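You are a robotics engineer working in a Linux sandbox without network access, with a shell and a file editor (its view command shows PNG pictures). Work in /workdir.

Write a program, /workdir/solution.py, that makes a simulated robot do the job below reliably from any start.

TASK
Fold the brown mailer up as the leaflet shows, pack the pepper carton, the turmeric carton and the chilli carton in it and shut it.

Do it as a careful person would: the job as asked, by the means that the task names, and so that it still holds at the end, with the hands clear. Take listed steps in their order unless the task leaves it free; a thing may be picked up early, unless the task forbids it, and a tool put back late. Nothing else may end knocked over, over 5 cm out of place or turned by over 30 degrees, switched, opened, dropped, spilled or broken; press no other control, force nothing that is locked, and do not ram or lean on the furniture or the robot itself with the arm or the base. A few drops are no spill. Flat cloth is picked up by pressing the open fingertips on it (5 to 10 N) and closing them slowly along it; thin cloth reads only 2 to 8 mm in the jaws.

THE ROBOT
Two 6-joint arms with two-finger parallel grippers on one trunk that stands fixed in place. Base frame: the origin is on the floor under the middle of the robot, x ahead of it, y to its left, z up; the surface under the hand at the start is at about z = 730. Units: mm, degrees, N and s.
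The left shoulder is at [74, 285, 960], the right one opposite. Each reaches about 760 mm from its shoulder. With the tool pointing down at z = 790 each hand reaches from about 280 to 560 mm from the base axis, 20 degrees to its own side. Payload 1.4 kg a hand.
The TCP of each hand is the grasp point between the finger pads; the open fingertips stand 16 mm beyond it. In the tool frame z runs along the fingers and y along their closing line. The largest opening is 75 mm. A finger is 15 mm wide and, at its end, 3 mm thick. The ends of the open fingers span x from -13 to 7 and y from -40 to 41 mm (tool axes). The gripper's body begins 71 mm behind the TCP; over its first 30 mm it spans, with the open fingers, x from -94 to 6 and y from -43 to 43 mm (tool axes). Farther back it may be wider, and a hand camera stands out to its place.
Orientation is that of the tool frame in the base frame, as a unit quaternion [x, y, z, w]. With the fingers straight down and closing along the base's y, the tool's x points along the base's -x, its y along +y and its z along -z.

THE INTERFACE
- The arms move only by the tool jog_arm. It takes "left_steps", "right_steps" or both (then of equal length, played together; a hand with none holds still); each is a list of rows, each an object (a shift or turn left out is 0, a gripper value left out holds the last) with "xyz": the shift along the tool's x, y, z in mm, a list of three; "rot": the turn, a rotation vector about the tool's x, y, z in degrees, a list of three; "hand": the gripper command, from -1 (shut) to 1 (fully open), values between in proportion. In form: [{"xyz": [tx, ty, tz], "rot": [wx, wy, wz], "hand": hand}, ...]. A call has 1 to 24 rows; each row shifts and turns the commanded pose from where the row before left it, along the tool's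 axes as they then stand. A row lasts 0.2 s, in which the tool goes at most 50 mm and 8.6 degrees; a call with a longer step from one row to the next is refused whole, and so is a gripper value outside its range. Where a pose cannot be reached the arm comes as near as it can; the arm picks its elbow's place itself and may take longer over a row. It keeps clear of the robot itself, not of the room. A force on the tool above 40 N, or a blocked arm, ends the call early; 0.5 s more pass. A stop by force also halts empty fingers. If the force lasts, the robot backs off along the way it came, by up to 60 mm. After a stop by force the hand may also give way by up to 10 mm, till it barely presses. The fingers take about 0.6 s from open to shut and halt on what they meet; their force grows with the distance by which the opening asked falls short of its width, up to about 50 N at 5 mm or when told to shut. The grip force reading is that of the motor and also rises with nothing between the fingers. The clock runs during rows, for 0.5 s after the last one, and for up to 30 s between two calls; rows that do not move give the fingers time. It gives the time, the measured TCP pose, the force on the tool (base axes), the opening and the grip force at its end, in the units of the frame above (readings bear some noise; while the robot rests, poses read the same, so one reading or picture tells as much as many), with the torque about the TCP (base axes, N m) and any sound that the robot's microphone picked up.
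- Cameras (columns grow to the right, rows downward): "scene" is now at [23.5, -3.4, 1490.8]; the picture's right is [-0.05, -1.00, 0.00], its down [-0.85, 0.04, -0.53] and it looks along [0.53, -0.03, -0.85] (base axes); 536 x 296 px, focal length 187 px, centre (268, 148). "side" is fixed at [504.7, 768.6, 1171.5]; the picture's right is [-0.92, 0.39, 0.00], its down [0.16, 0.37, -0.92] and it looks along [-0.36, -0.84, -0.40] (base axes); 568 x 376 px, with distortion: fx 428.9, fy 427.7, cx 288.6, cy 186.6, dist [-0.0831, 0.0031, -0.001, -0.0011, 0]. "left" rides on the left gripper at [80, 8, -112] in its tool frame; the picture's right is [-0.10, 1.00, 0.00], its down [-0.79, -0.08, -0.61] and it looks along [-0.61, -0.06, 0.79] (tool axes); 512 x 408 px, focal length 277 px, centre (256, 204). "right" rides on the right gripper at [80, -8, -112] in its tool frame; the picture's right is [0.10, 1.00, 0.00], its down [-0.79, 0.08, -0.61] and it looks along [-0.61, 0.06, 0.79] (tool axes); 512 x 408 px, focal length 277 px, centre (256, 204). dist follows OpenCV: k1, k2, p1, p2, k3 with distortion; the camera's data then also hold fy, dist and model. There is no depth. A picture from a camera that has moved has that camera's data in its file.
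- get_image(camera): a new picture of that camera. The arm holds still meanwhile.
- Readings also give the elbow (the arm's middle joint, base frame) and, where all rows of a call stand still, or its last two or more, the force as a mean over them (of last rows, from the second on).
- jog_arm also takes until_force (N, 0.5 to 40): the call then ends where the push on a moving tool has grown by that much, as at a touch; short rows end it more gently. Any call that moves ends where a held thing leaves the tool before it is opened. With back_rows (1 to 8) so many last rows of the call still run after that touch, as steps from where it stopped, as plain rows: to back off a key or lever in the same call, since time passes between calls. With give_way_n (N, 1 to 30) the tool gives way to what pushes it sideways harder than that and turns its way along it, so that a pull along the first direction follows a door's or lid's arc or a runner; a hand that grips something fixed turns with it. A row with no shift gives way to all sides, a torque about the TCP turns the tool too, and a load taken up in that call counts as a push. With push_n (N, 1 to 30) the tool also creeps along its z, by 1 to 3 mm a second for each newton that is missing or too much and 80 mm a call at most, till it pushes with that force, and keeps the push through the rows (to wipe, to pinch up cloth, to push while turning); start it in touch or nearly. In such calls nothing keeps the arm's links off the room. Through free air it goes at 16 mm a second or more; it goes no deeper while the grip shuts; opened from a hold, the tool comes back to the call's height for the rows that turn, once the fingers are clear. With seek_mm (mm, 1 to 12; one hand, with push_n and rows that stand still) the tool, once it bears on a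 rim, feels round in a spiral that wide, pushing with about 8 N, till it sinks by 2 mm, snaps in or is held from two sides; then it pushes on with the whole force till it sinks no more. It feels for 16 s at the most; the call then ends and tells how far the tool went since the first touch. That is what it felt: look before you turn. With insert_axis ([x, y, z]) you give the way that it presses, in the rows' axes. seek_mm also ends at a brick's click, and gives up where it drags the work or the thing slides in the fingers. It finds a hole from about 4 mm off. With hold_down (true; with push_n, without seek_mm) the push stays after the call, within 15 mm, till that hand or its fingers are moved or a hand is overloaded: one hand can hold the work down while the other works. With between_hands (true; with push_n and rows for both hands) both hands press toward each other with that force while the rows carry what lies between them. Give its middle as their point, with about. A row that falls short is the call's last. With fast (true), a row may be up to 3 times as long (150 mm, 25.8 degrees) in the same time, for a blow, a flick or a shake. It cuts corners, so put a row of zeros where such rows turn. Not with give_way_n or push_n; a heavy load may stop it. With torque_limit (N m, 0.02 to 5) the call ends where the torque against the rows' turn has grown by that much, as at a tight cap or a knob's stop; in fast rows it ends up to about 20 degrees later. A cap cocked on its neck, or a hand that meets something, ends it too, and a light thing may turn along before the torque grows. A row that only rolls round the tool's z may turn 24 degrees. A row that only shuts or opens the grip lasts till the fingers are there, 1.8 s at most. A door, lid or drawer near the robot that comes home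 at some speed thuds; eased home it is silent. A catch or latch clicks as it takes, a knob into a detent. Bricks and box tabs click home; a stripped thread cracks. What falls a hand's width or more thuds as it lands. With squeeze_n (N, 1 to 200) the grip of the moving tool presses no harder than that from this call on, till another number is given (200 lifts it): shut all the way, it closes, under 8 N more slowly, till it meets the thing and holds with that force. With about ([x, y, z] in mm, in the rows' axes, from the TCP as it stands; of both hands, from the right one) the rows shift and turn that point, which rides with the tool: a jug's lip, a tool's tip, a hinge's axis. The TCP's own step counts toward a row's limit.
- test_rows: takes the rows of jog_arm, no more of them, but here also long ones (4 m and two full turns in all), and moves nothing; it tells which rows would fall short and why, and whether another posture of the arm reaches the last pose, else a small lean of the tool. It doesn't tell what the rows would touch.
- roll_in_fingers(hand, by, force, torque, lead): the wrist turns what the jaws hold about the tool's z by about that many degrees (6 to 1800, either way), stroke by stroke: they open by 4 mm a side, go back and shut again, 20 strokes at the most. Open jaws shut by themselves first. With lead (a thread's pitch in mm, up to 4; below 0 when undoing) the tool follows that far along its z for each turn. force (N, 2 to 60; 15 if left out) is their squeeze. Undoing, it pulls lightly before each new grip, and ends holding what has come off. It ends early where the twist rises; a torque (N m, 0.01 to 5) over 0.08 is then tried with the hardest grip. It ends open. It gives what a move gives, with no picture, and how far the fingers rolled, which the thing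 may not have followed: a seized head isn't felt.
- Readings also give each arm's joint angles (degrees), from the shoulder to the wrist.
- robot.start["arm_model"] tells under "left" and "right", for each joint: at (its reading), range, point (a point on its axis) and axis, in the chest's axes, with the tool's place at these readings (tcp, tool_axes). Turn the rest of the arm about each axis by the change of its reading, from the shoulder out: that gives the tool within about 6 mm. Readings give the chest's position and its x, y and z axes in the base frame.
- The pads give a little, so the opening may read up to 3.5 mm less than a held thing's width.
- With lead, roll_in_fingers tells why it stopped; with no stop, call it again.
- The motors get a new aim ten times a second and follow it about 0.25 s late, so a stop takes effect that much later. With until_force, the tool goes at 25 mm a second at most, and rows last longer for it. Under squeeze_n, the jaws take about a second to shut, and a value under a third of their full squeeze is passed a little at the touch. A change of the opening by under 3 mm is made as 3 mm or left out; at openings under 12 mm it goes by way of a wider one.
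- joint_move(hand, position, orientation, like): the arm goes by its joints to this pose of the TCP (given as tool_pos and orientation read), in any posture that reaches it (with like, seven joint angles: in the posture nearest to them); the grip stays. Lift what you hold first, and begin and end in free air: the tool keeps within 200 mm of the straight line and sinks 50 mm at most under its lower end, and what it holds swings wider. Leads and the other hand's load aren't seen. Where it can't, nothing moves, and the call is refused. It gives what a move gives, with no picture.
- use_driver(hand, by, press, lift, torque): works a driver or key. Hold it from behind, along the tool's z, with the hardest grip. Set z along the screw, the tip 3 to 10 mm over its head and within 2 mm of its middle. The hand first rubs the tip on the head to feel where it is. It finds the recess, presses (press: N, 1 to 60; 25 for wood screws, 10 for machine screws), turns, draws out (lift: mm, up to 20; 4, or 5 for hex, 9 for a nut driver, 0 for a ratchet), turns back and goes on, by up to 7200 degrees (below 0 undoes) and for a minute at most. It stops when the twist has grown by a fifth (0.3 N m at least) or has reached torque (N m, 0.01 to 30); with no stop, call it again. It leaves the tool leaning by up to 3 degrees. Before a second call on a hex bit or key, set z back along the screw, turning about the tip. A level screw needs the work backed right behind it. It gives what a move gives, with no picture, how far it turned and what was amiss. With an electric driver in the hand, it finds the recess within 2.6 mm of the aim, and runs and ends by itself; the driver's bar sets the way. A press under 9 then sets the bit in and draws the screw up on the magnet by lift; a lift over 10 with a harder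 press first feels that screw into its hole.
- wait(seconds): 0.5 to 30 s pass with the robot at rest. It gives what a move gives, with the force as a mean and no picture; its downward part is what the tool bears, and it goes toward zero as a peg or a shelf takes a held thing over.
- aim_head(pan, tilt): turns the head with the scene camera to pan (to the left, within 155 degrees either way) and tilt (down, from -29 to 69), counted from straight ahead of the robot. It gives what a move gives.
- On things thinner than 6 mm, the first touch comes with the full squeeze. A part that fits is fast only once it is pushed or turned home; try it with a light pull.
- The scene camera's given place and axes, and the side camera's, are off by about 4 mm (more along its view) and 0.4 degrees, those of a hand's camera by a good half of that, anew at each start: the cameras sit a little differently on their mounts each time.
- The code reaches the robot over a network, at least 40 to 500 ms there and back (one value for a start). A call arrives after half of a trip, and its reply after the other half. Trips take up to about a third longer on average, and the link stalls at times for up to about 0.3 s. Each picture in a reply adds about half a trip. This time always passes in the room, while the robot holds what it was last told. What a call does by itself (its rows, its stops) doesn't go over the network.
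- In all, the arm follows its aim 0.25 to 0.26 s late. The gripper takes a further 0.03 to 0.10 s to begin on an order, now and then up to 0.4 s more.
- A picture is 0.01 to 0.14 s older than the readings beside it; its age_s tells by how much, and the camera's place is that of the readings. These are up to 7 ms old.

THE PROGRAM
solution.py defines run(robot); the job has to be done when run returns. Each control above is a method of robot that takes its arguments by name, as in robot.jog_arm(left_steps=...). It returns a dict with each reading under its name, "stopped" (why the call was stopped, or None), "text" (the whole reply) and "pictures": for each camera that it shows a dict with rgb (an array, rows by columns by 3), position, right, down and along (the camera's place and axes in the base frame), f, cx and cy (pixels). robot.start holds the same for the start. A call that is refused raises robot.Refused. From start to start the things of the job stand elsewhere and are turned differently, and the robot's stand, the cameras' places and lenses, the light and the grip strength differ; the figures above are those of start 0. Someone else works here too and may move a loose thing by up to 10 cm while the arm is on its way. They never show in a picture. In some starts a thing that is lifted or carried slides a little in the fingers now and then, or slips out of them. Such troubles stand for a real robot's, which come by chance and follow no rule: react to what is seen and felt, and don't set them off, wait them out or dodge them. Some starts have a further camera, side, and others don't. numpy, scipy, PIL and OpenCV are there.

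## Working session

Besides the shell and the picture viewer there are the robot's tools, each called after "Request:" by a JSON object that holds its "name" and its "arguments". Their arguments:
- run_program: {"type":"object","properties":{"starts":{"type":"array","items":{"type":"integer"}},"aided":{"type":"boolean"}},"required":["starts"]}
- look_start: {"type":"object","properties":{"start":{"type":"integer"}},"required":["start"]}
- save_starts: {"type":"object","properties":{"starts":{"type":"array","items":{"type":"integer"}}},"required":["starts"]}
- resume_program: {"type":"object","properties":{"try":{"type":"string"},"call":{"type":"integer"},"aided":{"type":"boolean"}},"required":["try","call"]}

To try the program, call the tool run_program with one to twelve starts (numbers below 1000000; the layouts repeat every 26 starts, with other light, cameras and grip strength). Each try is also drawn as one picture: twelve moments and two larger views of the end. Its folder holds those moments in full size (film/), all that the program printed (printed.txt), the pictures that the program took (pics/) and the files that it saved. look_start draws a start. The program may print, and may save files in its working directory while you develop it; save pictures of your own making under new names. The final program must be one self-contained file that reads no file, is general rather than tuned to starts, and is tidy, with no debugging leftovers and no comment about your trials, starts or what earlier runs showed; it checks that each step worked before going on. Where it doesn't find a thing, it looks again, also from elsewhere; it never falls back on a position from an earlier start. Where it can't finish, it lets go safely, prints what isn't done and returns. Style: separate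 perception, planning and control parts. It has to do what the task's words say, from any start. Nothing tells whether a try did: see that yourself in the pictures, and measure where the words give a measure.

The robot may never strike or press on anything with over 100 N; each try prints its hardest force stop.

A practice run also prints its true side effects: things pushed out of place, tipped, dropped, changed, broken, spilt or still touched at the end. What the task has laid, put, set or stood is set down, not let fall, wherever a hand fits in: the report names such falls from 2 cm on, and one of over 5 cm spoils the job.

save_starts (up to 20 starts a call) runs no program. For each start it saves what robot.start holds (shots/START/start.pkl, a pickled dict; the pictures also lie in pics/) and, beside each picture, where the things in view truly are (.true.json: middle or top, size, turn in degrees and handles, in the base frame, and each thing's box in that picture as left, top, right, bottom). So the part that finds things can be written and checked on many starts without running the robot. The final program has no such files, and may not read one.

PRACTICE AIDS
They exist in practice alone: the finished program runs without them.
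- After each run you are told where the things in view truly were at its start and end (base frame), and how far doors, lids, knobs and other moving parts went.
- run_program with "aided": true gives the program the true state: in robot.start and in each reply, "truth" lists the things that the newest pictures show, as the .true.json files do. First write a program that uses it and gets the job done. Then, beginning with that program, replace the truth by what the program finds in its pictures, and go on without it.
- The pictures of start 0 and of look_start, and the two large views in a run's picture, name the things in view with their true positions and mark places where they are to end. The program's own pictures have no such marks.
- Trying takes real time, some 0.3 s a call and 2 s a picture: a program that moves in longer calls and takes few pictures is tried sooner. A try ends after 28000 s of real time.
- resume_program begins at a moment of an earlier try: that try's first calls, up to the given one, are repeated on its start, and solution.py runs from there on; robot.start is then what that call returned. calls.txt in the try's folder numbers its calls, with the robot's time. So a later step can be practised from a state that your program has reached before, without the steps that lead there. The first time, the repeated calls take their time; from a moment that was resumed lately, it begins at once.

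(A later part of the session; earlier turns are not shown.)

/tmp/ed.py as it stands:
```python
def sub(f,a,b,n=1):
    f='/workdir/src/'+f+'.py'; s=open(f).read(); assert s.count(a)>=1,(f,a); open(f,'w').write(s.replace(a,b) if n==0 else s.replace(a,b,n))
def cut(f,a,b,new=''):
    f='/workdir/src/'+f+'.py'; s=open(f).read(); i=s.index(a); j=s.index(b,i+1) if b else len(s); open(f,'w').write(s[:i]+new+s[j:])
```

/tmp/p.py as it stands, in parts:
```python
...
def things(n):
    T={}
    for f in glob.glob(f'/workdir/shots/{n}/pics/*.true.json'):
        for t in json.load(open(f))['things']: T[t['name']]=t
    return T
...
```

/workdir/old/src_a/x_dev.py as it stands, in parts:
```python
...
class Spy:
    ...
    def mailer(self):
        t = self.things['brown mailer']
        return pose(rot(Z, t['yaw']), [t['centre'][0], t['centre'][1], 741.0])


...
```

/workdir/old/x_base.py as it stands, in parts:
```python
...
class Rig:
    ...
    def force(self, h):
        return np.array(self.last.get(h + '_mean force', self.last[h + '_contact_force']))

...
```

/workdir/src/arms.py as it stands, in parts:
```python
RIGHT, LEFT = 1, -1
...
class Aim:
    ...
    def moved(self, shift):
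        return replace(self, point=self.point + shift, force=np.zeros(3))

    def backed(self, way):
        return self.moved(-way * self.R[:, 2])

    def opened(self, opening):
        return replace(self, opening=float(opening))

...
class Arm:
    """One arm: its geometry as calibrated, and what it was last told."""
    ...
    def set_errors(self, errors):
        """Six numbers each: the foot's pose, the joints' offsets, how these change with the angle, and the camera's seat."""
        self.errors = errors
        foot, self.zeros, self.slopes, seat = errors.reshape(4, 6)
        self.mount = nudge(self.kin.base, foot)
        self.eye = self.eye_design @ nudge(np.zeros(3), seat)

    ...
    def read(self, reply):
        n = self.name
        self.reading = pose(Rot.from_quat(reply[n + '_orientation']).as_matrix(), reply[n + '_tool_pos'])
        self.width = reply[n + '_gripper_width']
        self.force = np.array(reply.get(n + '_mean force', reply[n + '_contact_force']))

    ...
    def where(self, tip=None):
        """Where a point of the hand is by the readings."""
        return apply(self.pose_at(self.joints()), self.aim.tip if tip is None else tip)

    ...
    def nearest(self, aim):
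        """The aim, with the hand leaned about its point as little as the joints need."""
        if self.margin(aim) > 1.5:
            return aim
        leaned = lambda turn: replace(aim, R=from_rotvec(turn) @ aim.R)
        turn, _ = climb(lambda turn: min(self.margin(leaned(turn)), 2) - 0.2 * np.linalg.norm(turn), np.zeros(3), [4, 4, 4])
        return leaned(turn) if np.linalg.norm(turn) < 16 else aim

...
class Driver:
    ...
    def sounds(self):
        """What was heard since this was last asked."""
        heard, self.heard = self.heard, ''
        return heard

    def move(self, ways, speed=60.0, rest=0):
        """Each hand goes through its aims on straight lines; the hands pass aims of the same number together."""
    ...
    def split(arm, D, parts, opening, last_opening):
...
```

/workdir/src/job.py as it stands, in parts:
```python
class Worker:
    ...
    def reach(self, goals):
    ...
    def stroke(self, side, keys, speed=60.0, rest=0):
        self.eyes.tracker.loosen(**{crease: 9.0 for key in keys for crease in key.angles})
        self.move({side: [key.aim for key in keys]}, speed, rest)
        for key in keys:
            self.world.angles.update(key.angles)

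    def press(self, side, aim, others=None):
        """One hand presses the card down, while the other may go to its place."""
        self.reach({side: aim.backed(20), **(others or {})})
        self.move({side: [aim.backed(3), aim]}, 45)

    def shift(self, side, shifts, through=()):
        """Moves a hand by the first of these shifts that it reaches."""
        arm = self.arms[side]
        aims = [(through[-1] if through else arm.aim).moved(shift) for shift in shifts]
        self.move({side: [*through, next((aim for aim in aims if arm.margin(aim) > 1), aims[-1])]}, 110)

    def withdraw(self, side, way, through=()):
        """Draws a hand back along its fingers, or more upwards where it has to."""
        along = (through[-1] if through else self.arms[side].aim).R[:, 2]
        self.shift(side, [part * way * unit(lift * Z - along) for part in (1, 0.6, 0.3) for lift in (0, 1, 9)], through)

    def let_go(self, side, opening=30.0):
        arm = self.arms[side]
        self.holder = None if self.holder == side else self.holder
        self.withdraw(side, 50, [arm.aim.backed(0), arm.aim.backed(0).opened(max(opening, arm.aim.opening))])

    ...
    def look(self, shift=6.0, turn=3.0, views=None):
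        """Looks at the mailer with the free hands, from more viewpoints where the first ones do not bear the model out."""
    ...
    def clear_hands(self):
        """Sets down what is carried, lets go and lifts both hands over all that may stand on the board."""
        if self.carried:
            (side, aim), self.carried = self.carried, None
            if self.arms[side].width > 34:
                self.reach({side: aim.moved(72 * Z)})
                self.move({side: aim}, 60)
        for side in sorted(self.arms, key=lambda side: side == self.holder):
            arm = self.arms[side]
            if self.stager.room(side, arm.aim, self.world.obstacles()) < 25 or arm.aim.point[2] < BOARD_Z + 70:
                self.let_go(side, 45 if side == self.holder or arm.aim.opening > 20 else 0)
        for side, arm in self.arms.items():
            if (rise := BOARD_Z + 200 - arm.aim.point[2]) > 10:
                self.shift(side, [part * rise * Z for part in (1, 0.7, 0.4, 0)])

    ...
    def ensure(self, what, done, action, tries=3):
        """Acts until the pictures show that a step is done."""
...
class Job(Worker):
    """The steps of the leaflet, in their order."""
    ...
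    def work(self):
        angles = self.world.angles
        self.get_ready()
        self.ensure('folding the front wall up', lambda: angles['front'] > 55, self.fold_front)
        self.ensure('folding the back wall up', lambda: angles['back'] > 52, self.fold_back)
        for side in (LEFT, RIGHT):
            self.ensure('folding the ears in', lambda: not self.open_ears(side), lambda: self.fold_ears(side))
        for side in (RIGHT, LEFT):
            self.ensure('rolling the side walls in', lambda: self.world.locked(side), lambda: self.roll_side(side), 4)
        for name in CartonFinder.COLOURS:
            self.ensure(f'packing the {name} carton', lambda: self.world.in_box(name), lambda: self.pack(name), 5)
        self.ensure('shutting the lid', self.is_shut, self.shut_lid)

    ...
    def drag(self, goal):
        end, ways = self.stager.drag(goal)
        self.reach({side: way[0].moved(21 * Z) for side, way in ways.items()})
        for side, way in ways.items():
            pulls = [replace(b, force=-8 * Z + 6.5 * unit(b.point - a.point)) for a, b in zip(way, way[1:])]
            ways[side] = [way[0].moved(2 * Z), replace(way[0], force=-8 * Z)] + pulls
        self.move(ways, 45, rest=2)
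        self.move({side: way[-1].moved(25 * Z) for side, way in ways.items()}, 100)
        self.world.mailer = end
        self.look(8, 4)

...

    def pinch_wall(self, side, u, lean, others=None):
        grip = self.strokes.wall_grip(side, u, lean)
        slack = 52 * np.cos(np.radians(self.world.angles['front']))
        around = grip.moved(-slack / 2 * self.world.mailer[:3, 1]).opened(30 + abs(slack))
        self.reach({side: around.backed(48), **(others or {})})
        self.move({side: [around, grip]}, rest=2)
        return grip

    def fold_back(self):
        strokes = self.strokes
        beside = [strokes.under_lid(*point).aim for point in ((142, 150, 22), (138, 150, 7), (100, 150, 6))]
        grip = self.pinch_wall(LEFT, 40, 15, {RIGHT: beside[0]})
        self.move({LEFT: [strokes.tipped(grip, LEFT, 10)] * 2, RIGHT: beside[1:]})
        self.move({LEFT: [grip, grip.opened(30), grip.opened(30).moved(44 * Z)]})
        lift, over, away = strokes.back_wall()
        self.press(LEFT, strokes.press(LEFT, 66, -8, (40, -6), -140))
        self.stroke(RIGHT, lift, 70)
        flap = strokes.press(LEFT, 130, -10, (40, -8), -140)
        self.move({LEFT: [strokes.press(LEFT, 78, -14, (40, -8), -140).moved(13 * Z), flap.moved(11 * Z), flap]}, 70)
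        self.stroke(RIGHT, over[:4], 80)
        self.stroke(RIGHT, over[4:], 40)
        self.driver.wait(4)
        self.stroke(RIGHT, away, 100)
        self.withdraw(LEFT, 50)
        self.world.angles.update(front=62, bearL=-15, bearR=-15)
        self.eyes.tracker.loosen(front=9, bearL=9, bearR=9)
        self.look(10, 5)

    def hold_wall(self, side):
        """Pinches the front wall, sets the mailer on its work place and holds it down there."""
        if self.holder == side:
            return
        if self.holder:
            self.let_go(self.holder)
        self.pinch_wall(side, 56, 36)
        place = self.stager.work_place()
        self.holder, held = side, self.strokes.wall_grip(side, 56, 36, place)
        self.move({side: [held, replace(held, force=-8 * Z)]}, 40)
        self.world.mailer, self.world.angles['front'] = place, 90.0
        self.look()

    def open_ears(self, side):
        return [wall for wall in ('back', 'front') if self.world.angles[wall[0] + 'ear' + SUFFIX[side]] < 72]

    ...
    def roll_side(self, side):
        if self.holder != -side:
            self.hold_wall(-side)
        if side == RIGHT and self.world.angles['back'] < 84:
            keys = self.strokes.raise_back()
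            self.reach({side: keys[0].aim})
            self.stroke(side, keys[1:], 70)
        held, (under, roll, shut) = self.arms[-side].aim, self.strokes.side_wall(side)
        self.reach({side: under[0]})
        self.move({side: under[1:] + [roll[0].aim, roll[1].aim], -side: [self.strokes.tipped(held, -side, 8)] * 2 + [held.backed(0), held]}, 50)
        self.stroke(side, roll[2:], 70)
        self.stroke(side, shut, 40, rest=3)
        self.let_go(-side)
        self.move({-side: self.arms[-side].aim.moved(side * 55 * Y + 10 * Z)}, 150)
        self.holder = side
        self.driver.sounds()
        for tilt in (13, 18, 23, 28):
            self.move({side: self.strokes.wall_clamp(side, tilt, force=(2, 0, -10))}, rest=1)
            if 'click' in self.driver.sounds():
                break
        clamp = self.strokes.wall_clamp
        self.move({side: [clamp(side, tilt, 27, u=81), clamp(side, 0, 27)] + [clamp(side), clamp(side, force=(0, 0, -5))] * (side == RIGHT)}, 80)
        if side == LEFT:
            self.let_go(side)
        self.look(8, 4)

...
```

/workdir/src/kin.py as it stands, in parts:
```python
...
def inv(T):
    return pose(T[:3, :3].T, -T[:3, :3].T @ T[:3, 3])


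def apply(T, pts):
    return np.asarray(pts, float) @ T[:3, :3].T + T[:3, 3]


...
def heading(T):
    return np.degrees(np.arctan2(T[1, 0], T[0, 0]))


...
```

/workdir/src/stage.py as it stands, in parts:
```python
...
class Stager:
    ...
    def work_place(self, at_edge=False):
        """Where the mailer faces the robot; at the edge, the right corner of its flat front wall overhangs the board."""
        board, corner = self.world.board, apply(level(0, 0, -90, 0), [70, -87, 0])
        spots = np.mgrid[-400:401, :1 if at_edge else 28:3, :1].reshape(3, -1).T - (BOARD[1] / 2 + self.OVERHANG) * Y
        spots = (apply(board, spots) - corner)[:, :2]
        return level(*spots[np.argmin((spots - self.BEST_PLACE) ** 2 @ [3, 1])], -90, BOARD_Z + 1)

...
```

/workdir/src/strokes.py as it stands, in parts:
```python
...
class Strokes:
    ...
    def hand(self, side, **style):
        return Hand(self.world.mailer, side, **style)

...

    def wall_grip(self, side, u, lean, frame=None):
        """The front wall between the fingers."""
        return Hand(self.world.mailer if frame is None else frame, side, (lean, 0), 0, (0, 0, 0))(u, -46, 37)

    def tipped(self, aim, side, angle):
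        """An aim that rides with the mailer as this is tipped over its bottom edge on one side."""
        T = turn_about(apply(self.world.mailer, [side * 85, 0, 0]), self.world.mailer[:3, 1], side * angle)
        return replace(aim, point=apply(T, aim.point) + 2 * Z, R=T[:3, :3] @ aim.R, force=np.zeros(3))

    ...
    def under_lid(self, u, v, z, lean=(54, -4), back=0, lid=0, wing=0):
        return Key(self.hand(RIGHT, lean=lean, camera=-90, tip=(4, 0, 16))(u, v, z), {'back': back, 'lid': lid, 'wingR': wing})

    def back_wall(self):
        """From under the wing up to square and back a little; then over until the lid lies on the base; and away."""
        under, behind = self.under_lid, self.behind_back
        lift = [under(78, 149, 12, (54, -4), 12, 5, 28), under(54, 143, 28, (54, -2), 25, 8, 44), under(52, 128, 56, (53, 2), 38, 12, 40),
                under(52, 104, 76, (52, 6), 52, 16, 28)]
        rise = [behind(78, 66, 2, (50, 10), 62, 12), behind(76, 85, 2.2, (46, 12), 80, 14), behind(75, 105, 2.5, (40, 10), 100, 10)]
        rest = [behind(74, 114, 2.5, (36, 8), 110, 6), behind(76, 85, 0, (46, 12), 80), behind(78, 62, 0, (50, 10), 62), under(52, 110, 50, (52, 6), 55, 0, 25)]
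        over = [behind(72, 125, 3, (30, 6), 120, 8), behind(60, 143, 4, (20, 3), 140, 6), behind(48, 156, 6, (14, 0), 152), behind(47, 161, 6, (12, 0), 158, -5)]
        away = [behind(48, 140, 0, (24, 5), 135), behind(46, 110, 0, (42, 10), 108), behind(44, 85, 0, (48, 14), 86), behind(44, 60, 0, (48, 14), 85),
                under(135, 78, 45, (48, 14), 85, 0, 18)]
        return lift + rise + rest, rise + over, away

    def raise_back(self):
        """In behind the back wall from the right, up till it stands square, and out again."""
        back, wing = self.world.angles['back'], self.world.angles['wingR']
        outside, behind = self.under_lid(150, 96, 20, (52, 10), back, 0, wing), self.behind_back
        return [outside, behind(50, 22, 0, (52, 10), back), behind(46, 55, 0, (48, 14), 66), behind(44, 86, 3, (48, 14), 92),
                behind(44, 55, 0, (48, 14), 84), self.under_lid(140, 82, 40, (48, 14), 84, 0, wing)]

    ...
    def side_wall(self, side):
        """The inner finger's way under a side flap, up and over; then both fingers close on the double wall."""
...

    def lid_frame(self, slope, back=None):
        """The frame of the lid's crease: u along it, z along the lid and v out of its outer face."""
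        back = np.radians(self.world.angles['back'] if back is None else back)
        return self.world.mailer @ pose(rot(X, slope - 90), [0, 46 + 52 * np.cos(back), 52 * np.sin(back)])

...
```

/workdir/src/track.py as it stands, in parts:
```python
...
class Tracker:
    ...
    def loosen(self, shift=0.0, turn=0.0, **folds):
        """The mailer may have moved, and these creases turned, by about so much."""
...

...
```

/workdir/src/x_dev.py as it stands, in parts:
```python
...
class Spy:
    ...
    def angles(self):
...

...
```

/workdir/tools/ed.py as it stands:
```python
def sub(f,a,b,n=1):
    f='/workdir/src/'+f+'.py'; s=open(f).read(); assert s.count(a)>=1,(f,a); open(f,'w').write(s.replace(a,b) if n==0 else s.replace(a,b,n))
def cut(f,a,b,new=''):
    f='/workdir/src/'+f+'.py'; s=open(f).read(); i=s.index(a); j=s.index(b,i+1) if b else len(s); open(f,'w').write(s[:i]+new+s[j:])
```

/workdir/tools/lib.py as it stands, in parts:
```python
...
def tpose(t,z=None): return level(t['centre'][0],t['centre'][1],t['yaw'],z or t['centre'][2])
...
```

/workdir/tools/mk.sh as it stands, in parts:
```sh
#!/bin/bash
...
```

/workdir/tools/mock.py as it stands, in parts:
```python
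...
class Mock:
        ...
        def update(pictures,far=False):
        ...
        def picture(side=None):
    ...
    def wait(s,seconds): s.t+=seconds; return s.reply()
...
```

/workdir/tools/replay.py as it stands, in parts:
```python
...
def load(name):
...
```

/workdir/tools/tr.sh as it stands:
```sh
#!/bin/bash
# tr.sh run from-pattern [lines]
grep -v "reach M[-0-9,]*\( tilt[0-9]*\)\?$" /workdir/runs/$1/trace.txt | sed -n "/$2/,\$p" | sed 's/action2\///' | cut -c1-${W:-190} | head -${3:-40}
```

```bash
cd /workdir/tools && python3 - <<'Q'
from replay import *
L=load('034_start1')
for k,e in enumerate(L['log']):
    r=e['reply']
    if r.get('heard'): print(k+1,'HEARD',r['heard'])
    if k>=113: print(k+1,np.array(r['right_joint angles']),{a:b for a,b in r.items() if 'reach' in a},len(e['args'].get('right_steps',[])))
print(L['start']['arm_model']['right']['range'])
# slip in drags
for name in ('033_start1','033_start7','034_start1','034_start7'):
    L=load(name); st=L['start']; arms={s:Arm(s,st) for s in (1,-1)}; things={}; prev=None
    tr=[l for l in open(L['dir']+'/trace.txt') if ' drag M' in l or 'lay_blank/drag' in l]; ks=[int(l.split()[0][1:]) for l in tr][::2]
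    last=L['looks'][8]['state']
    for s in arms: arms[s].set_errors(last['arms'][s][3])
    for k,e in enumerate(L['log']):
        r=e['reply']; things.update({t['name']:t for t in r.get('truth') or []})
        if 'right_tool_pos' in r and e['call']=='jog_arm':
            M=tpose(things['brown mailer'],741); cur={}
            for s,a in arms.items(): a.read(r); cur[s]=apply(inv(M),a.where(np.array([7,0,16.])))
            if k+1 in ks: print(name,k+1,f'yaw {prev[1]:.0f}->{heading(M):.0f}',*[f'{arms[s].name} at {prev[0][s][:2].round()} slip {(cur[s]-prev[0][s])[:2].round()} Fz {arms[s].force[2]:.0f}' for s in arms])
            prev=cur,heading(M)
Q
```

```text
114 [ 32.5  20.2   0.  133.3  -9.   90.1  34.8] {} 14
115 [ 40.7  26.2   0.  121.2   8.7 109.9  38.9] {} 13
116 [ 40.7  26.2   0.  121.2   8.7 109.7  39. ] {} 0
117 [ 40.7  26.3   0.  121.2   8.7 109.6  39. ] {} 0
118 [ 45.3  32.8   0.  110.1  22.2 117.8  44.9] {} 4
119 [ 47.   36.1   0.  104.9  28.5 121.4  47.2] {} 2
120 [ 48.5  39.9   0.   99.4  35.3 125.2  49.3] {} 2
121 [ 49.5  42.9   0.   94.9  40.5 127.5  51.5] {} 2
122 [ 49.6  43.2   0.   94.7  40.7 128.6  51.6] {'right hand out of reach, approached as far as the arm can': 'row 1 (row 1: the arm would meet the other arm; short by 5.0 mm and 1.0 degrees)'} 9
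123 [ 49.6  43.8   0.   95.2  41.4 128.6  51.6] {'right hand out of reach, approached as far as the arm can': 'row 3 (row 3: the arm would meet the other arm; short by 17.0 mm and 0.0 degrees)'} 5
124 [ 49.6  43.9   0.   95.2  41.6 128.6  51.8] {'right hand out of reach, approached as far as the arm can': 'row 3 (row 3: the arm would meet the other arm; short by 16.0 mm and 0.0 degrees)'} 5
125 [ 49.6  43.9   0.   95.2  41.6 128.6  51.8] {'right hand out of reach, approached as far as the arm can': 'row 3 (row 3: the arm would meet the other arm; short by 17.0 mm and 0.0 degrees)'} 5
[[-148.0, 173.0], [-88.0, 118.0], [0.0, 0.0], [2.0, 175.0], [-88.0, 88.0], [2.0, 178.0], [-118.0, 118.0]]
```

```bash
cd /workdir && W=170 tools/tr.sh 034_start6 "== folding the back" 24 ; W=170 tools/tr.sh 034_start7 "== folding the back" 18
```

```text
#81 135s == folding the back wall up
#83 142s fold_back/pinch_wall M399,46,-88 front=90 |l [ 41 -46  39] F[ 1 -3  2] w1
#84 144s fold_back M400,48,-87 tilt10 outerL=7 |r [100 147   4] F[ 0  6 -2] w0 |l [ 49 -45  47] F[-1  2  5] w1
#85 146s fold_back M400,56,-85 tilt3 outerL=1 front=74 wingR=2 |l [ 40 -46  80] F[ 0 -1 -2] w30
#87 154s fold_back/press M399,58,-85 back=4 wingR=9 |l [72 -9 -4] F[ 5 -1 16] w0
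#89 161s fold_back M406,57,-79 back=0 wingR=40 |r [ 51 108  47] F[-2  7 -2] w0
#90 163s fold_back M404,58,-79 |l [136 -12  -3] F[ 7 -2 15] w0
#91 166s fold_back M404,58,-79 |r [53 -5 56] F[-2  4 -1] w0
#92 168s fold_back M404,57,-79 |r [55 -7 10] F[ 3 -3  1] w0
#94 176s fold_back M404,57,-79 |r [132  77  45] F[ 0 -8  2] w0
#95 178s withdraw/shift M402,60,-79 |l [164 -15  38] F[ 0  1 -2] w0
#98 182s look25 rl 0.82 2.7s dM[-5.  -2.5  0.1] fearL=-6:+4 bearL=1:-0 front=74:+0 fearR=-4:+6 back=0:-1 lid?=-0:+0 bearR?=0:+2 wingR?=40:-2
#98 182s == folding the back wall up
#100 191s fold_back/pinch_wall M402,58,-79 front=90 |l [ 41 -46  39] F[ 2 -3  2] w1
#101 192s fold_back M403,59,-79 |r [139 144  14] F[-1 -5  2] w0 |l [ 38 -46  24] F[ 0 -1  1] w1
#101 192s TROUBLE stopped in row 2 (right hand): the force on the tool passed its limit at 40 N (the readings are from after the stop); the commanded pose is now the meas
#102 194s withdraw/shift M404,59,-79 tilt1 |r [171 125  16] F[ -6 -27   1] w0
#103 195s withdraw/shift M404,59,-79 tilt1 |r [176 129  72] F[ 0  6 -1] w0
#104 197s withdraw/shift M398,71,-79 tilt11 front=79 |l [ 50 -47  71] F[-2  1 -1] w1
#105 198s clear_hands/shift M399,72,-79 tilt11 |r [176 128  71] F[ 1  5 -1] w0
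#106 200s clear_hands/shift M389,72,-79 tilt39 front=51 |l [ 51 -46 197] F[ 1 -1 -3] w1
#107 204s survey/reach M398,85,-84 front=58 HEARD thud
#109 205s look26 s 0.77 0.1s dM[-3.1 -4.1  0.4] fearL=-5:+4 front=58:+16
#112 210s look27 rl 0.74 0.4s dM[-4.6 -4.3  0.1] front=58:+15 fearR=-4:+6
#60 108s == folding the back wall up
#62 116s fold_back/pinch_wall M358,-52,-88 front=90 |l [ 41 -47  39] F[ 2 -3  1] w1
#63 118s fold_back M360,-50,-88 tilt10 outerL=7 bearL=4 |r [101 148   3] F[-0 -1 -1] w0 |l [ 49 -46  47] F[-2  2  4] w1
#64 120s fold_back M361,-47,-87 tilt4 outerL=2 front=75 wingR=2 |l [ 41 -46  80] F[ 0  0 -2] w30
#65 126s press/reach M361,-45,-87 tilt3 bearL=1
#66 128s fold_back/press M361,-45,-86 back=4 wingR=9 |l [ 72 -11  -4] F[ 7 -1 14] w0
#68 135s fold_back M355,-49,-90 bearL=-1 back=53 wingR=22 |r [ 52 110  50] F[-1 -6  1] w0
#69 138s fold_back M353,-47,-90 outerL=-0 back=51 |l [135 -14  -4] F[ 5 -1 14] w0
#70 140s fold_back M337,-50,-96 back=106 lid=2 |r [52  2 57] F[-0  5 -1] w0
#71 143s fold_back M319,-48,-104 back=89 |r [56 -4 12] F[ 2 -2  0] w0
#73 151s fold_back M319,-48,-104 |r [134  78  46] F[-1 -6  2] w0
#74 153s withdraw/shift M317,-43,-104 back=49 |l [163 -17  38] F[-1  1  0] w0
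#77 157s look21 rl 0.26 REJECTED 4.1s
#77 157s look22 rl 0.79 FAR 14.5s dM[ 2.5  2.6 -0.6] fearL=-6:+6 bearL?=-1:-3~4 fearR=-6:+6 front=74:+0 back?=49:+0 lid=1:-0 bearR=0:+0 wingR=22:+0
#77 157s == folding the back wall up
#79 185s fold_back/pinch_wall M315,-44,-104 front=90 back=47 |l [ 41 -47  39] F[ 1 -3  2] w1
#80 187s fold_back M316,-43,-104 tilt10 outerL=7 bearL=1 lid=0 |r [ 99 149   8] F[ 0 -3  2] w0 |l [ 48 -47  48] F[-2  1  2] w1
#81 189s fold_back M319,-43,-104 outerL=0 front=75 |l [ 41 -47  81] F[ 0  1 -2] w30
```

```bash
cd /workdir && grep -il click runs/0[23]*/printed.txt runs/0[23]*/trace.txt 2>/dev/null | tr '\n' ' '; f=$(grep -il click runs/0[23]*/printed.txt runs/0[23]*/trace.txt | tail -1); grep -i -B4 -A2 click $f | cut -c1-220 | head -24; cd tools; python3 - <<'Q'
from replay import *
L=load('034_start6')
for k in (98,99,100,101,82,83):
    r=L['log'][k]['reply']; print(k+1,np.array(r['right_joint angles']),np.array(r['right_contact_force']),np.array(r['right_tool_pos']))
for name in ('033_start1','033_start7','034_start1'):
    L=load(name); st=L['start']; arms={s:Arm(s,st) for s in (1,-1)}; things={}; prev=None
    tr=[l for l in open(L['dir']+'/trace.txt') if 'drag M' in l and '|r' in l]; ks=[int(l.split()[0][1:]) for l in tr][::2]
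    last=L['looks'][8]['state']
    for s in arms: arms[s].set_errors(last['arms'][s][3])
    for k,e in enumerate(L['log']):
        r=e['reply']; things.update({t['name']:t for t in r.get('truth') or []})
        if 'right_tool_pos' in r and e['call']=='jog_arm':
            M=tpose(things['brown mailer'],741); cur={}
            for s,a in arms.items(): a.read(r); cur[s]=apply(inv(M),a.where(np.array([7,0,16.])))
            if k+1 in ks or k+2 in ks: print(name,k+1,f'yaw {heading(M):.0f}',*[f'{arms[s].name} at {cur[s].round()} Fz {arms[s].force[2]:.0f}' for s in arms])
Q
```

```text
runs/027_start1/printed.txt runs/029_start1/printed.txt == checkpoint sideR 60
#4 152s under M376,7,-90 front=90 fearR=92 innerL=1 topL=1 outerL=1 bearL=86 fearL=92 wingL=-1 outerR=23 topR=10 back=58 innerR=10 bearR=89 wingR=18 |r [167.8  -5.4  43.2] F[ 1.  2. -3.]
#5 156s s110 M376,7,-90 outerR=90 topR=87 innerR=26 bearR=90 |r [55.2 -8.8 45.9] F[ 1. -0.  4.]
#6 159s shut 5.8 M376,7,-90 fearR=90 topR=72 back=59 innerR=108 |r [85.6 -4.1 27.9] F[-0.  0.  6.]
   SOUND ['heard: click']
#8 163s tilt 13 9.4 M378,15,-92 topR=88 innerR=93 |r [80.5 -6.5 25.6] F[ 5. -2. 16.]
#10 165s   seen M378,15,-91 tilt1 outerR=90 topR=82 innerR=98
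--
#14 174s under M376,10,-90 tilt1 innerL=9 outerL=26 outerR=90 |l [165.4  -6.3  45.4] F[ 1.  2. -1.]
#15 178s s110 M377,10,-90 innerL=19 outerL=90 bearL=90 outerR=90 |l [54.1 -9.3 46.4] F[ 2. -1.  3.]
#16 181s shut 5.6 M377,8,-90 front=89 innerL=108 outerL=90 bearL=89 fearL=89 |l [84.4 -4.6 28. ] F[ 1. -1.  1.]
#18 185s tilt 13 8.2 M381,-4,-89 innerL=98 outerL=90 bearL=90 topR=81 bearR=89 |l [74.1 -6.3 25.8] F[ 5. -0. 16.]
   SOUND ['heard: click']
#19 186s tilt 18 10.7 M381,-5,-88 innerL=87 |l [74.8 -7.1 25.4] F[ 5. -2. 18.]
#21 188s   seen M377,-2,-91 tilt3 innerL=104 outerL=90 bearL=89
99 [10.2 85.3  0.  29.1 40.6 28.5 15.6] [-4.  -0.9  6.6] [577.2 -52.2 787.4]
100 [10.2 86.5  0.  28.3 42.6 29.9 15.5] [-7.8 -1.6  2.9] [573.3 -55.6 775.7]
101 [10.3 86.4  0.  30.3 42.9 30.6 15.4] [-5.4  0.   2.1] [566.1 -57.  765.9]
102 [ 6.6 86.6  0.  30.2 52.4 28.4  8. ] [-27.9   0.3   1.4] [553.8 -93.4 765.3]
83 [ 8.2 74.9  0.  47.5 40.7 38.4 14.2] [-6.2  0.1  1.2] [557.1 -90.2 773.6]
84 [12.5 76.8  0.  48.8 32.5 38.7 21.8] [ 5.7  0.2 -2.2] [551.7 -47.3 758.6]
033_start1 19 yaw -45 right at [88. -9. 21.] Fz -0 left at [-87.  64.  23.] Fz 0
033_start1 20 yaw -77 right at [ 80. -25.  -2.] Fz 7 left at [-79.  71.   1.] Fz 7
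033_start1 25 yaw -77 right at [113.  15.  23.] Fz 2 left at [-106.   39.   22.] Fz -0
033_start1 26 yaw -84 right at [111.   8.  -2.] Fz 7 left at [-106.   44.    0.] Fz 6
033_start1 31 yaw -85 right at [112.  23.  22.] Fz 0 left at [-106.   30.   23.] Fz 2
033_start1 32 yaw -86 right at [110.  18.  -2.] Fz 6 left at [-108.   30.    0.] Fz 7
033_start7 36 yaw -57 right at [103.  50.   0.] Fz 10 left at [-97. 141.  -1.] Fz 7
033_start7 37 yaw -80 right at [101.  47.  -1.] Fz 10 left at [-93. 141.  -2.] Fz 9
033_start7 42 yaw -81 right at [112.  18.  23.] Fz 1 left at [-107.   35.   23.] Fz 1
033_start7 43 yaw -85 right at [110.  15.  -1.] Fz 8 left at [-108.   39.   -0.] Fz 6
034_start1 19 yaw -45 right at [ 60. -30.  20.] Fz -0 left at [-106.   37.   23.] Fz 1
034_start1 20 yaw -62 right at [ 48. -43.  -1.] Fz 8 left at [-52. 107.   0.] Fz 4
034_start1 25 yaw -62 right at [ 65. -21.  23.] Fz 0 left at [-109.   25.   23.] Fz 1
034_start1 26 yaw -70 right at [ 63. -25.  -1.] Fz 7 left at [-70.  95.   0.] Fz 2
034_start1 31 yaw -70 right at [110.   8.  23.] Fz 0 left at [-106.   45.   23.] Fz 1
034_start1 32 yaw -73 right at [111.   1.  -2.] Fz 9 left at [-71. 125.   0.] Fz 1
034_start1 37 yaw -73 right at [107.  10.  24.] Fz 1 left at [-107.   46.   23.] Fz 1
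034_start1 38 yaw -78 right at [110.  10.  -1.] Fz 3 left at [-93.  91.   0.] Fz 1
034_start1 43 yaw -78 right at [ 88. -11.  23.] Fz 2 left at [-129.   10.   22.] Fz 1
034_start1 44 yaw -88 right at [ 84. -17.  -1.] Fz 5 left at [-127.   36.    0.] Fz 2
```

```bash
cd /workdir && ls runs/034_start1/film; python3 - <<'Q'
import cv2
im=cv2.imread('/workdir/runs/034_start1/film.png'); print(im.shape)
Q
```

```text
00_0s.png
01_25s.png
02_43s.png
03_64s.png
04_82s.png
05_100s.png
06_120s.png
07_141s.png
08_171s.png
09_208s.png
10_247s.png
11_293s.png
(1000, 1280, 3)
```

```bash
cd /workdir && for r in 024 025 026 027; do echo == $r; grep -i -A7 "shut" runs/${r}_start1/printed.txt | cut -c1-150 | head -14; done; grep -n -i -B12 -A12 "tilt" old/*.py 2>/dev/null | grep -i -A14 "def .*side" | head -5; ls old
```

```text
== 024
#46 131s shut M313,17,-133 front=60 outerR=-1 back=58 |r [-42.3 -81.7   5.8] F[ 0. -1.  9.]
#49 133s open M313,17,-133  |r [-39.7 -77.1   8.8] F[ 2. -2. 13.]
== checkpoint end 67
== 025
#55 161s shut M376,8,-89 fearR=92 back=60 innerR=80 |r [82.1 -5.8 26.5] F[ 5. -3. 13.]
#56 161s   seen M376,8,-89 fearR=92 bearR=90
#57 161s   seen M376,8,-89 fearR=94 outerR=91 innerR=81
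#58 163s open M376,8,-89 fearR=89 outerR=88 topR=82 innerR=72 bearR=89 |r [82.4 -5.9 24.2] F[ 1. -0.  5.]
#61 166s   seen M376,1,-88 front=86 fearL=91 topR=79 innerR=69
== checkpoint end 77
== 026
#4 158s shut M376,8,-89 fearR=89 topR=73 back=60 innerR=107 |r [85.2 -4.  25.2] F[ 0. -0.  5.]
z22 width 6.1 [89.9, 73.3, 107.0, 59.6, 89.3, 89.4, 89.4] None
#6 161s low M377,8,-89 topR=72 innerR=108 |r [85.5 -5.1 10.1] F[ 2. -2.  3.]
z9 width 5.4 [90.0, 72.4, 108.0, 59.6, 89.2, 89.4, 89.4] None
#8 163s in M377,8,-89 tilt1 outerL=1 topR=81 innerR=100 bearR=90 |r [86.1 -5.8 12. ] F[13. -6.  8.]
tilt in width 8.2 [90.6, 80.9, 99.7, 59.6, 89.3, 89.9, 90.2] None
#10 165s out M378,4,-90 tilt1 topR=70 innerR=110 bearR=89 |r [89.9 -3.9 10.9] F[-10.  -1.   6.]
tilt out width 6.6 [89.6, 70.4, 109.8, 59.6, 89.4, 89.4, 89.2] None
== 027
shut width 5.8 [90.0, 73.0, 107.3, 59.4, 89.3, 89.4, 89.4] [0.5 1.1 3.2] 38.1
   SOUND ['heard: click']
tilt12 width 9.9 [90.6, 90.5, 90.1, 59.4, 89.4, 89.9, 90.2] [-2.  -9.5  5.7] 52.1
TROUBLE right hand out of reach, approached as far as the arm can
#8 162s trouble M376,8,-90 fearR=90 topR=92 back=60 innerR=89 bearR=90
old/x_ops.py-222-    def carton_grip(self, side, name, u):
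old/x_ops.py-223-        """A hold on a carton across its width, and the same hold with the carton in its place in the mailer."""
old/x_ops.py-224-        place = self.world.mailer @ pose(rot(Y, -np.sign(u) * 11), [u, 4, 10.5 + 4 * abs(np.sign(u))])
old/x_ops.py-225-        things, options = self.world.obstacles(but=[name]), []
old/x_ops.py-226-        for lean in (22, 27, 33):
e1.py
e2.py
e3.py
e4.py
src_033
src_a
x_base.py
x_cal1.py
x_ops.py
x_ops1.py
x_ops2.py
x_run.py
x_steps.py
x_survey.py
```

```bash
cd /workdir/tools && python3 - <<'Q'
from ed import *
cut('job',"        for side, way in ways.items():\n            pulls","        self.world.mailer = end",'''        pulls = {}
        for side, way in ways.items():
            lead = way[-1].point - way[-2].point
            way.append(way[-1].moved(0.6 * lead + 7 * lead / max(np.linalg.norm(lead), 0.7)))
            pulls[side] = [way[0].moved(2 * Z)] + [replace(aim, force=-11 * Z) for aim in way]
        self.move(pulls, 45, rest=2)
        self.move({side: way[-2].moved(25 * Z) for side, way in ways.items()}, 100)
''')
cut('job',"    def pinch_wall(self","    def open_ears",'''    def pinch_wall(self, side, u, lean, others=None):
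        grip = self.strokes.wall_grip(side, u, lean)
        slack = 52 * np.cos(np.radians(self.world.angles['front']))
        around = grip.moved(-slack / 2 * self.world.mailer[:3, 1]).opened(30 + abs(slack))
        self.reach({side: around.backed(48), **(others or {})})
        self.holder = side
        self.move({side: [around, grip]}, rest=2)
        return grip

    def hold_wall(self, side):
        """Pinches the front wall, sets the mailer on its work place and holds it down there."""
        if self.holder == side:
            return
        if self.holder:
            self.let_go(self.holder)
        self.pinch_wall(side, 56, 36)
        place = self.stager.work_place()
        held = self.strokes.wall_grip(side, 56, 36, place)
        self.move({side: [held, replace(held, force=-8 * Z)]}, 40)
        self.world.mailer, self.world.angles['front'] = place, 90.0
        self.look()

    def square_up(self):
        """Brings the mailer back to its work place if it has strayed."""
        off = inv(self.stager.work_place()) @ self.world.mailer
        if np.hypot(*off[:2, 3]) > 55 or abs(heading(off)) > 6:
            self.hold_wall(LEFT)
            self.let_go(LEFT)
            self.eyes.tracker.loosen(front=9)
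            self.look()

    def lift_lid(self):
        """Tips the blank to get a finger under the lid, and gives the back wall its first fold."""
        self.square_up()
        strokes = self.strokes
        beside = [strokes.under_lid(*point).aim for point in ((142, 150, 22), (138, 150, 7), (100, 150, 6))]
        grip = self.pinch_wall(LEFT, 40, 15, {RIGHT: beside[0]})
        self.move({LEFT: [strokes.tipped(grip, LEFT, 10)] * 2, RIGHT: beside[1:]})
        self.move({LEFT: [grip, grip.opened(30), grip.opened(30).moved(44 * Z)]})
        self.holder = None
        self.press(LEFT, strokes.press(LEFT, 66, -8, (40, -6), -140))
        self.world.angles.update(back=5, lid=1, wingR=10)
        self.eyes.tracker.loosen(5, 2, back=2, lid=2, wingR=2.9)
        self.eyes.tracker.update([self.eyes.picture(RIGHT)])
        self.stroke(RIGHT, strokes.lid_lift(), 80)
        self.withdraw(LEFT, 50)
        self.look(8, 4)

    def fold_back(self):
        self.square_up()
        rise, over, away = self.strokes.back_wall()
        self.press(LEFT, self.strokes.flap_press(LEFT), {RIGHT: rise[0].aim})
        self.stroke(RIGHT, rise[1:], 80)
        self.stroke(RIGHT, over, 40)
        self.driver.wait(4)
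        self.stroke(RIGHT, away, 100)
        self.withdraw(LEFT, 50)
        self.world.angles.update(front=64, bearL=-15, bearR=-15)
        self.eyes.tracker.loosen(front=9, bearL=9, bearR=9)
        self.look(10, 5)

''')
sub('job','''        self.ensure('folding the back wall up', lambda: angles['back'] > 52, self.fold_back)''','''        self.ensure('lifting the lid', lambda: angles['back'] > 35, self.lift_lid)
        self.ensure('folding the back wall up', lambda: angles['back'] > 74, self.fold_back)''')
sub('job',"45 if side == self.holder or arm.aim.opening > 20 else 0","45 if side == self.holder or arm.width > 0.6 else 0")
sub('job',"self.move({-side: self.arms[-side].aim.moved(side * 55 * Y + 10 * Z)}, 150)","self.shift(-side, [side * way * Y + 10 * Z for way in (110, 80, 55)])")
cut('strokes',"    def back_wall(self","    def raise_back",'''    def lid_lift(self):
        """From under the wing up to past square, back, and out to the right."""
        under, behind = self.under_lid, self.behind_back
        return [under(78, 149, 11, (54, -4), 12, 5, 28), under(54, 143, 26, (54, -2), 25, 8, 44), under(52, 128, 56, (53, 2), 38, 12, 40),
                under(52, 104, 76, (52, 6), 52, 16, 28), *self.back_rise(), behind(74, 114, 2.5, (36, 8), 110, 6), behind(76, 85, 0, (46, 12), 80),
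                behind(78, 62, 0, (50, 10), 62), under(52, 114, 42, (52, 6), 53, 0, 23), under(150, 136, 40, (52, 2), 53, 0, 23)]

    def back_rise(self):
        behind = self.behind_back
        return [behind(78, 66, 2, (50, 10), 62, 12), behind(76, 85, 2.2, (46, 12), 80, 14), behind(75, 105, 2.5, (40, 10), 100, 10)]

    def back_wall(self):
        """In behind the back wall and up; over until the lid lies on the base; and away."""
        under, behind, back = self.under_lid, self.behind_back, self.world.angles['back']
        way_in = [under(150, 136, 40, (52, 2), back, 0, 23), behind(78, min(back - 20, 50), 0, (52, 6), back)]
        over = [behind(60, 143, 4, (20, 3), 140, 6), behind(48, 156, 6, (14, 0), 152), behind(47, 161, 6, (12, 0), 158, -5)]
        away = [behind(48, 140, 0, (24, 5), 135), behind(46, 110, 0, (42, 10), 108), behind(44, 85, 0, (48, 14), 88), behind(44, 60, 0, (48, 14), 88),
                under(135, 78, 45, (48, 14), 88, 0, 18)]
        return way_in + self.back_rise() + [behind(72, 125, 3, (30, 6), 120, 8)], over, away

''')
sub('strokes','''    def wall_grip(self''','''    def flap_press(self, side):
        """Both fingertips, wide apart, on a side flap: they keep the blank from turning."""
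        return self.hand(side, lean=(40, 0), camera=0, tip=(7, 0, 16), opening=54)(160, 0, 1, force=(0, 0, -22))

    def wall_grip(self''')
sub('strokes','''    def lid_frame(self''','''    def wall_top(self, side, force=0):
        """The shut fingertips across the top of a side wall."""
        return self.hand(side, camera=0, lean=(0, -12), tip=(-1, 0, 16))(83, -10, 54, force=(0, 0, -force))

    def lid_frame(self''')
sub('arms',"np.linalg.norm(turn) < 16","np.linalg.norm(turn) < 11")
Q
cat > /tmp/exp.py <<'Q'


def EXPERIMENT(self):
    if self.world.angles['back'] < 30:
        return Job.work(self)
    side = RIGHT
    def tell(t):
        self.driver.wait(0.6); A = self.spy.angles()
        print(t, self.driver.sounds(), {k: round(A[k + 'R']) for k in ('outer', 'top', 'inner')}, 'w', self.arms[side].width, self.arms[side].force, self.spy.things['brown mailer']['centre'])
    keys = self.strokes.raise_back()
    self.reach({side: keys[0].aim}); self.stroke(side, keys[1:], 70)
    held, (under, roll, shut) = self.arms[-side].aim, self.strokes.side_wall(side)
    self.reach({side: under[0]})
    self.move({side: under[1:] + [roll[0].aim, roll[1].aim], -side: [self.strokes.tipped(held, -side, 8)] * 2 + [held.backed(0), held]}, 50)
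    self.stroke(side, roll[2:], 70)
    self.stroke(side, shut, 40, rest=3)
    self.eyes.picture(RIGHT); self.eyes.picture(LEFT)
    tell('shut')
    clamp = self.strokes.wall_clamp
    self.move({side: clamp(side, 0, 40, u=76)}, rest=2); tell('open')
    self.move({side: clamp(side)}, rest=3); tell('shut')
    self.let_go(-side)
    self.shift(-side, [side * way * Y + 10 * Z for way in (110, 80, 55)])
    self.move({side: clamp(side, 6, force=(2, 0, -10))}, rest=1); tell('tilt6')
    self.move({side: [clamp(side, 6, 27, u=81), clamp(side, 0, 40, u=76)]}, rest=2); tell('open')
    self.withdraw(side, 60)
    self.look(8, 4); tell('away')
    for force in (8, 16):
        self.reach({side: self.strokes.wall_top(side).backed(20)})
        self.move({side: [self.strokes.wall_top(side), self.strokes.wall_top(side, force)]}, 40, rest=2); tell(f'top{force}')
        self.withdraw(side, 25); tell('off')
    self.look(8, 4)
Q
cd ..; tools/mk.sh dev; START=1,7,6 python3 tools/mock.py 2>&1 | cut -c1-170 | uniq;  EXP=/tmp/exp.py tools/mk.sh dev ears 034_start1:109 034_start7:60
```

```text
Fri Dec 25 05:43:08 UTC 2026
######## start 1
ALL DONE 463.7999999999882
cpu 36
######## start 7
 133s lift_lid/press    !!lfloor=-2
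 147s go_to_view/reach    !!rm=2j4
 175s go_to_view/reach    !!rm=2j4
ALL DONE 483.7999999999872
cpu 29
######## start 6
 342s take_carton/reach    !!rm=4j3
 347s work/pack         !!rm=4j3
ALL DONE 479.3999999999875
cpu 24
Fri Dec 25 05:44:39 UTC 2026
```

Request:
{"name": "resume_program", "arguments": {"try": "034_start7", "call": 60, "aided": true}}

```text
start 7: the program ran to its end; ended at 171 s after 23 calls; force stops 0; side effects: none; picture: runs/035_start7/film.png
truly, at the start (base frame, mm): brown mailer middle [401.0, -66.0, 741.0], turned -45.0 degrees; pepper carton middle [216.0, 96.0, 748.0], turned 106.0 degrees; brown mailer inside top [404.0, -63.0, 742.0], turned -45.0 degrees; turmeric carton middle [538.0, -317.0, 748.0], turned 134.0 degrees; chilli carton middle [593.0, -133.0, 748.0], turned 124.0 degrees; brown mailer left wall top middle [302.0, 34.0, 741.0], turned to -0.0 degrees (shut 90.0, open 0.0); brown mailer left inner wall middle [282.0, 53.0, 741.0], turned to -0.0 degrees (shut 90.0, open 0.0); brown mailer left outer wall middle [322.0, 13.0, 741.0], turned to 0.0 degrees (shut 90.0, open 0.0); brown mailer left front ear middle [278.0, -42.0, 741.0], turned to -0.0 degrees (shut 90.0, open 0.0); brown mailer left back ear middle [378.0, 57.0, 741.0], turned to 0.0 degrees (shut 90.0, open 0.0); brown mailer right front ear middle [424.0, -188.0, 741.0], turned to -0.0 degrees (shut 90.0, open 0.0); brown mailer front wall middle [350.0, -116.0, 741.0], turned to 0.0 degrees (shut 90.0, open 0.0); brown mailer left lid wing middle [434.0, 104.0, 741.0], turned to 0.0 degrees (shut 90.0, open 0.0); brown mailer back wall middle [452.0, -15.0, 741.0], turned to -0.0 degrees (shut 90.0, open 0.0); sample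 parcel work board middle [449.0, -18.0, 735.0], turned -45.0 degrees; brown mailer right outer wall middle [480.0, -145.0, 741.0], turned to 0.0 degrees (shut 90.0, open 0.0)
truly, at the end (base frame, mm): brown mailer middle [353.0, -43.0, 741.0], turned -89.0 degrees; pepper carton middle [316.0, 311.0, 748.0], turned 149.0 degrees; brown mailer inside top [357.0, -43.0, 742.0], turned -89.0 degrees; turmeric carton middle [538.0, -317.0, 748.0], turned 134.0 degrees; chilli carton middle [634.0, -187.0, 748.0], turned 119.0 degrees; brown mailer tuck flap middle [370.0, -43.0, 903.0], turned to 0.1 degrees (shut 90.0, open 0.0); brown mailer left lid wing middle [383.0, 54.0, 838.0], turned to -1.0 degrees (shut 90.0, open 0.0); brown mailer right lid wing middle [382.0, -138.0, 836.0], turned to 16.4 degrees (shut 90.0, open 0.0); brown mailer lid middle [386.0, -43.0, 837.0], turned to 9.4 degrees (shut 90.0, open 0.0); brown mailer left front ear middle [288.0, 58.0, 759.0], turned to -3.8 degrees (shut 90.0, open 0.0); brown mailer right front ear middle [292.0, -148.0, 758.0], turned to -7.1 degrees (shut 90.0, open 0.0); brown mailer front wall middle [290.0, -45.0, 761.0], turned to 49.5 degrees (shut 90.0, open 0.0); brown mailer left outer wall middle [351.0, 69.0, 741.0], turned to 0.0 degrees (shut 90.0, open 0.0); brown mailer right outer wall middle [356.0, -155.0, 741.0], turned to 0.0 degrees (shut 90.0, open 0.0); brown mailer left back ear middle [404.0, 59.0, 766.0], turned to -26.1 degrees (shut 90.0, open 0.0); brown mailer right back ear middle [408.0, -143.0, 766.0], turned to -26.1 degrees (shut 90.0, open 0.0)
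truly, parts that move: brown mailer left wall top turns from 90 (shut) to 0 (open) degrees: -0 at the start, -0.9 to 1.5 on the way, -0.4 at the end; brown mailer left inner wall turns from 90 (shut) to 0 (open) degrees: -0 at the start, -0 to 1 on the way, 0.4 at the end; brown mailer left outer wall turns from 90 (shut) to 0 (open) degrees: 0 at the start, -0.1 to 7.1 on the way, 0 at the end; brown mailer left front ear turns from 90 (shut) to 0 (open) degrees: -0 at the start, -7 to -0 on the way, -3.8 at the end; brown mailer left back ear turns from 90 (shut) to 0 (open) degrees: 0 at the start, -56 to 4.3 on the way, -26.1 at the end; brown mailer right front ear turns from 90 (shut) to 0 (open) degrees: -0 at the start, -16.8 to -0 on the way, -7.1 at the end; brown mailer front wall turns from 90 (shut) to 0 (open) degrees: 0 at the start, 0 to 146.7 on the way, 49.5 at the end; brown mailer left lid wing turns from 90 (shut) to 0 (open) degrees: 0 at the start, -6.7 to 0 on the way, -1 at the end
#60 108s lifting the lid
#73 140s folding the back wall up
#83 170s folding the ears in
stopped 169.7
```

Request:
{"name": "resume_program", "arguments": {"try": "034_start1", "call": 109, "aided": true}}

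```text
start 1: the program ran to its end; ended at 305 s after 24 calls; force stops 0; side effects: none; picture: runs/036_start1/film.png
truly, at the start (base frame, mm): brown mailer middle [401.0, 5.0, 741.0], turned -45.0 degrees; pepper carton middle [256.0, 248.0, 748.0], turned -132.0 degrees; brown mailer inside top [404.0, 8.0, 742.0], turned -45.0 degrees; turmeric carton middle [552.0, -187.0, 748.0], turned -11.0 degrees; chilli carton middle [677.0, -146.0, 748.0], turned -64.0 degrees; brown mailer front wall middle [350.0, -46.0, 741.0], turned to 0.0 degrees (shut 90.0, open 0.0); brown mailer right front ear middle [424.0, -117.0, 741.0], turned to -0.0 degrees (shut 90.0, open 0.0); brown mailer left inner wall middle [282.0, 124.0, 741.0], turned to -0.0 degrees (shut 90.0, open 0.0); brown mailer left wall top middle [302.0, 104.0, 741.0], turned to -0.0 degrees (shut 90.0, open 0.0); brown mailer left outer wall middle [322.0, 84.0, 741.0], turned to 0.0 degrees (shut 90.0, open 0.0); brown mailer left back ear middle [378.0, 128.0, 741.0], turned to 0.0 degrees (shut 90.0, open 0.0); brown mailer left front ear middle [278.0, 28.0, 741.0], turned to -0.0 degrees (shut 90.0, open 0.0); brown mailer left lid wing middle [434.0, 175.0, 741.0], turned to 0.0 degrees (shut 90.0, open 0.0); brown mailer right outer wall middle [480.0, -74.0, 741.0], turned to 0.0 degrees (shut 90.0, open 0.0); brown mailer right wall top middle [500.0, -94.0, 741.0], turned to -0.0 degrees (shut 90.0, open 0.0); brown mailer back wall middle [452.0, 56.0, 741.0], turned to -0.0 degrees (shut 90.0, open 0.0)
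truly, at the end (base frame, mm): brown mailer middle [367.0, 7.0, 741.0], turned -93.0 degrees; pepper carton middle [256.0, 248.0, 748.0], turned -132.0 degrees; brown mailer inside top [371.0, 7.0, 742.0], turned -93.0 degrees; turmeric carton middle [612.0, -265.0, 748.0], turned -5.0 degrees; chilli carton middle [677.0, -146.0, 748.0], turned -64.0 degrees; brown mailer right inner wall middle [362.0, -87.0, 796.0], turned to 68.1 degrees (shut 90.0, open 0.0); brown mailer right lid wing middle [425.0, -82.0, 839.0], turned to 63.4 degrees (shut 90.0, open 0.0); brown mailer right wall top middle [361.0, -111.0, 784.0], turned to 38.1 degrees (shut 90.0, open 0.0); brown mailer right front ear middle [329.0, -76.0, 769.0], turned to 86.5 degrees (shut 90.0, open 0.0); brown mailer left front ear middle [338.0, 94.0, 769.0], turned to 85.0 degrees (shut 90.0, open 0.0); brown mailer left lid wing middle [451.0, 99.0, 833.0], turned to -0.9 degrees (shut 90.0, open 0.0); brown mailer right outer wall middle [361.0, -95.0, 762.0], turned to 51.9 degrees (shut 90.0, open 0.0); brown mailer right back ear middle [398.0, -80.0, 770.0], turned to 86.1 degrees (shut 90.0, open 0.0); brown mailer tuck flap middle [467.0, 1.0, 896.0], turned to 0.0 degrees (shut 90.0, open 0.0); brown mailer left back ear middle [407.0, 88.0, 770.0], turned to 90.4 degrees (shut 90.0, open 0.0); brown mailer front wall middle [314.0, 10.0, 766.0], turned to 75.1 degrees (shut 90.0, open 0.0)
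truly, parts that move: brown mailer front wall turns from 90 (shut) to 0 (open) degrees: 0 at the start, 0 to 145.8 on the way, 75.1 at the end; brown mailer right front ear turns from 90 (shut) to 0 (open) degrees: -0 at the start, -14.3 to 172 on the way, 86.5 at the end; brown mailer left inner wall turns from 90 (shut) to 0 (open) degrees: -0 at the start, -0 to 0.9 on the way, 0.8 at the end; brown mailer left wall top turns from 90 (shut) to 0 (open) degrees: -0 at the start, -0 to 1.4 on the way, 1 at the end; brown mailer left outer wall turns from 90 (shut) to 0 (open) degrees: 0 at the start, -0.1 to 7.1 on the way, 0.7 at the end; brown mailer left back ear turns from 90 (shut) to 0 (open) degrees: 0 at the start, -37.3 to 172 on the way, 90.4 at the end; brown mailer left front ear turns from 90 (shut) to 0 (open) degrees: -0 at the start, -4.7 to 172 on the way, 85 at the end; brown mailer left lid wing turns from 90 (shut) to 0 (open) degrees: 0 at the start, -1 to 0.2 on the way, -0.9 at the end
shut  {'outer': 90, 'top': 71, 'inner': 110} w 6.0 [-1.2 -2.1 -0.3] [384.0, -2.0, 741.0]
open  {'outer': 86, 'top': 52, 'inner': 84} w 40.0 [-1.4 -1.8  1.1] [384.0, -2.0, 741.0]
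shut  {'outer': 90, 'top': 66, 'inner': 114} w 5.4 [ 2.   0.9 -0.2] [384.0, -2.0, 741.0]
tilt6  {'outer': 90, 'top': 68, 'inner': 112} w 6.0 [-1.3 -2.9  9.4] [387.0, 10.0, 741.0]
open  {'outer': 86, 'top': 49, 'inner': 87} w 39.8 [ 1.4  2.1 -1. ] [380.0, -4.0, 741.0]
away  {'outer': 52, 'top': 38, 'inner': 68} w 75.0 [1.1 1.4 0.1] [367.0, 7.0, 741.0]
CRASH plan:1225 < reach:1575 < EXPERIMENT:2206 < run:2170 NoWay('no free way (20 mm short)')
```

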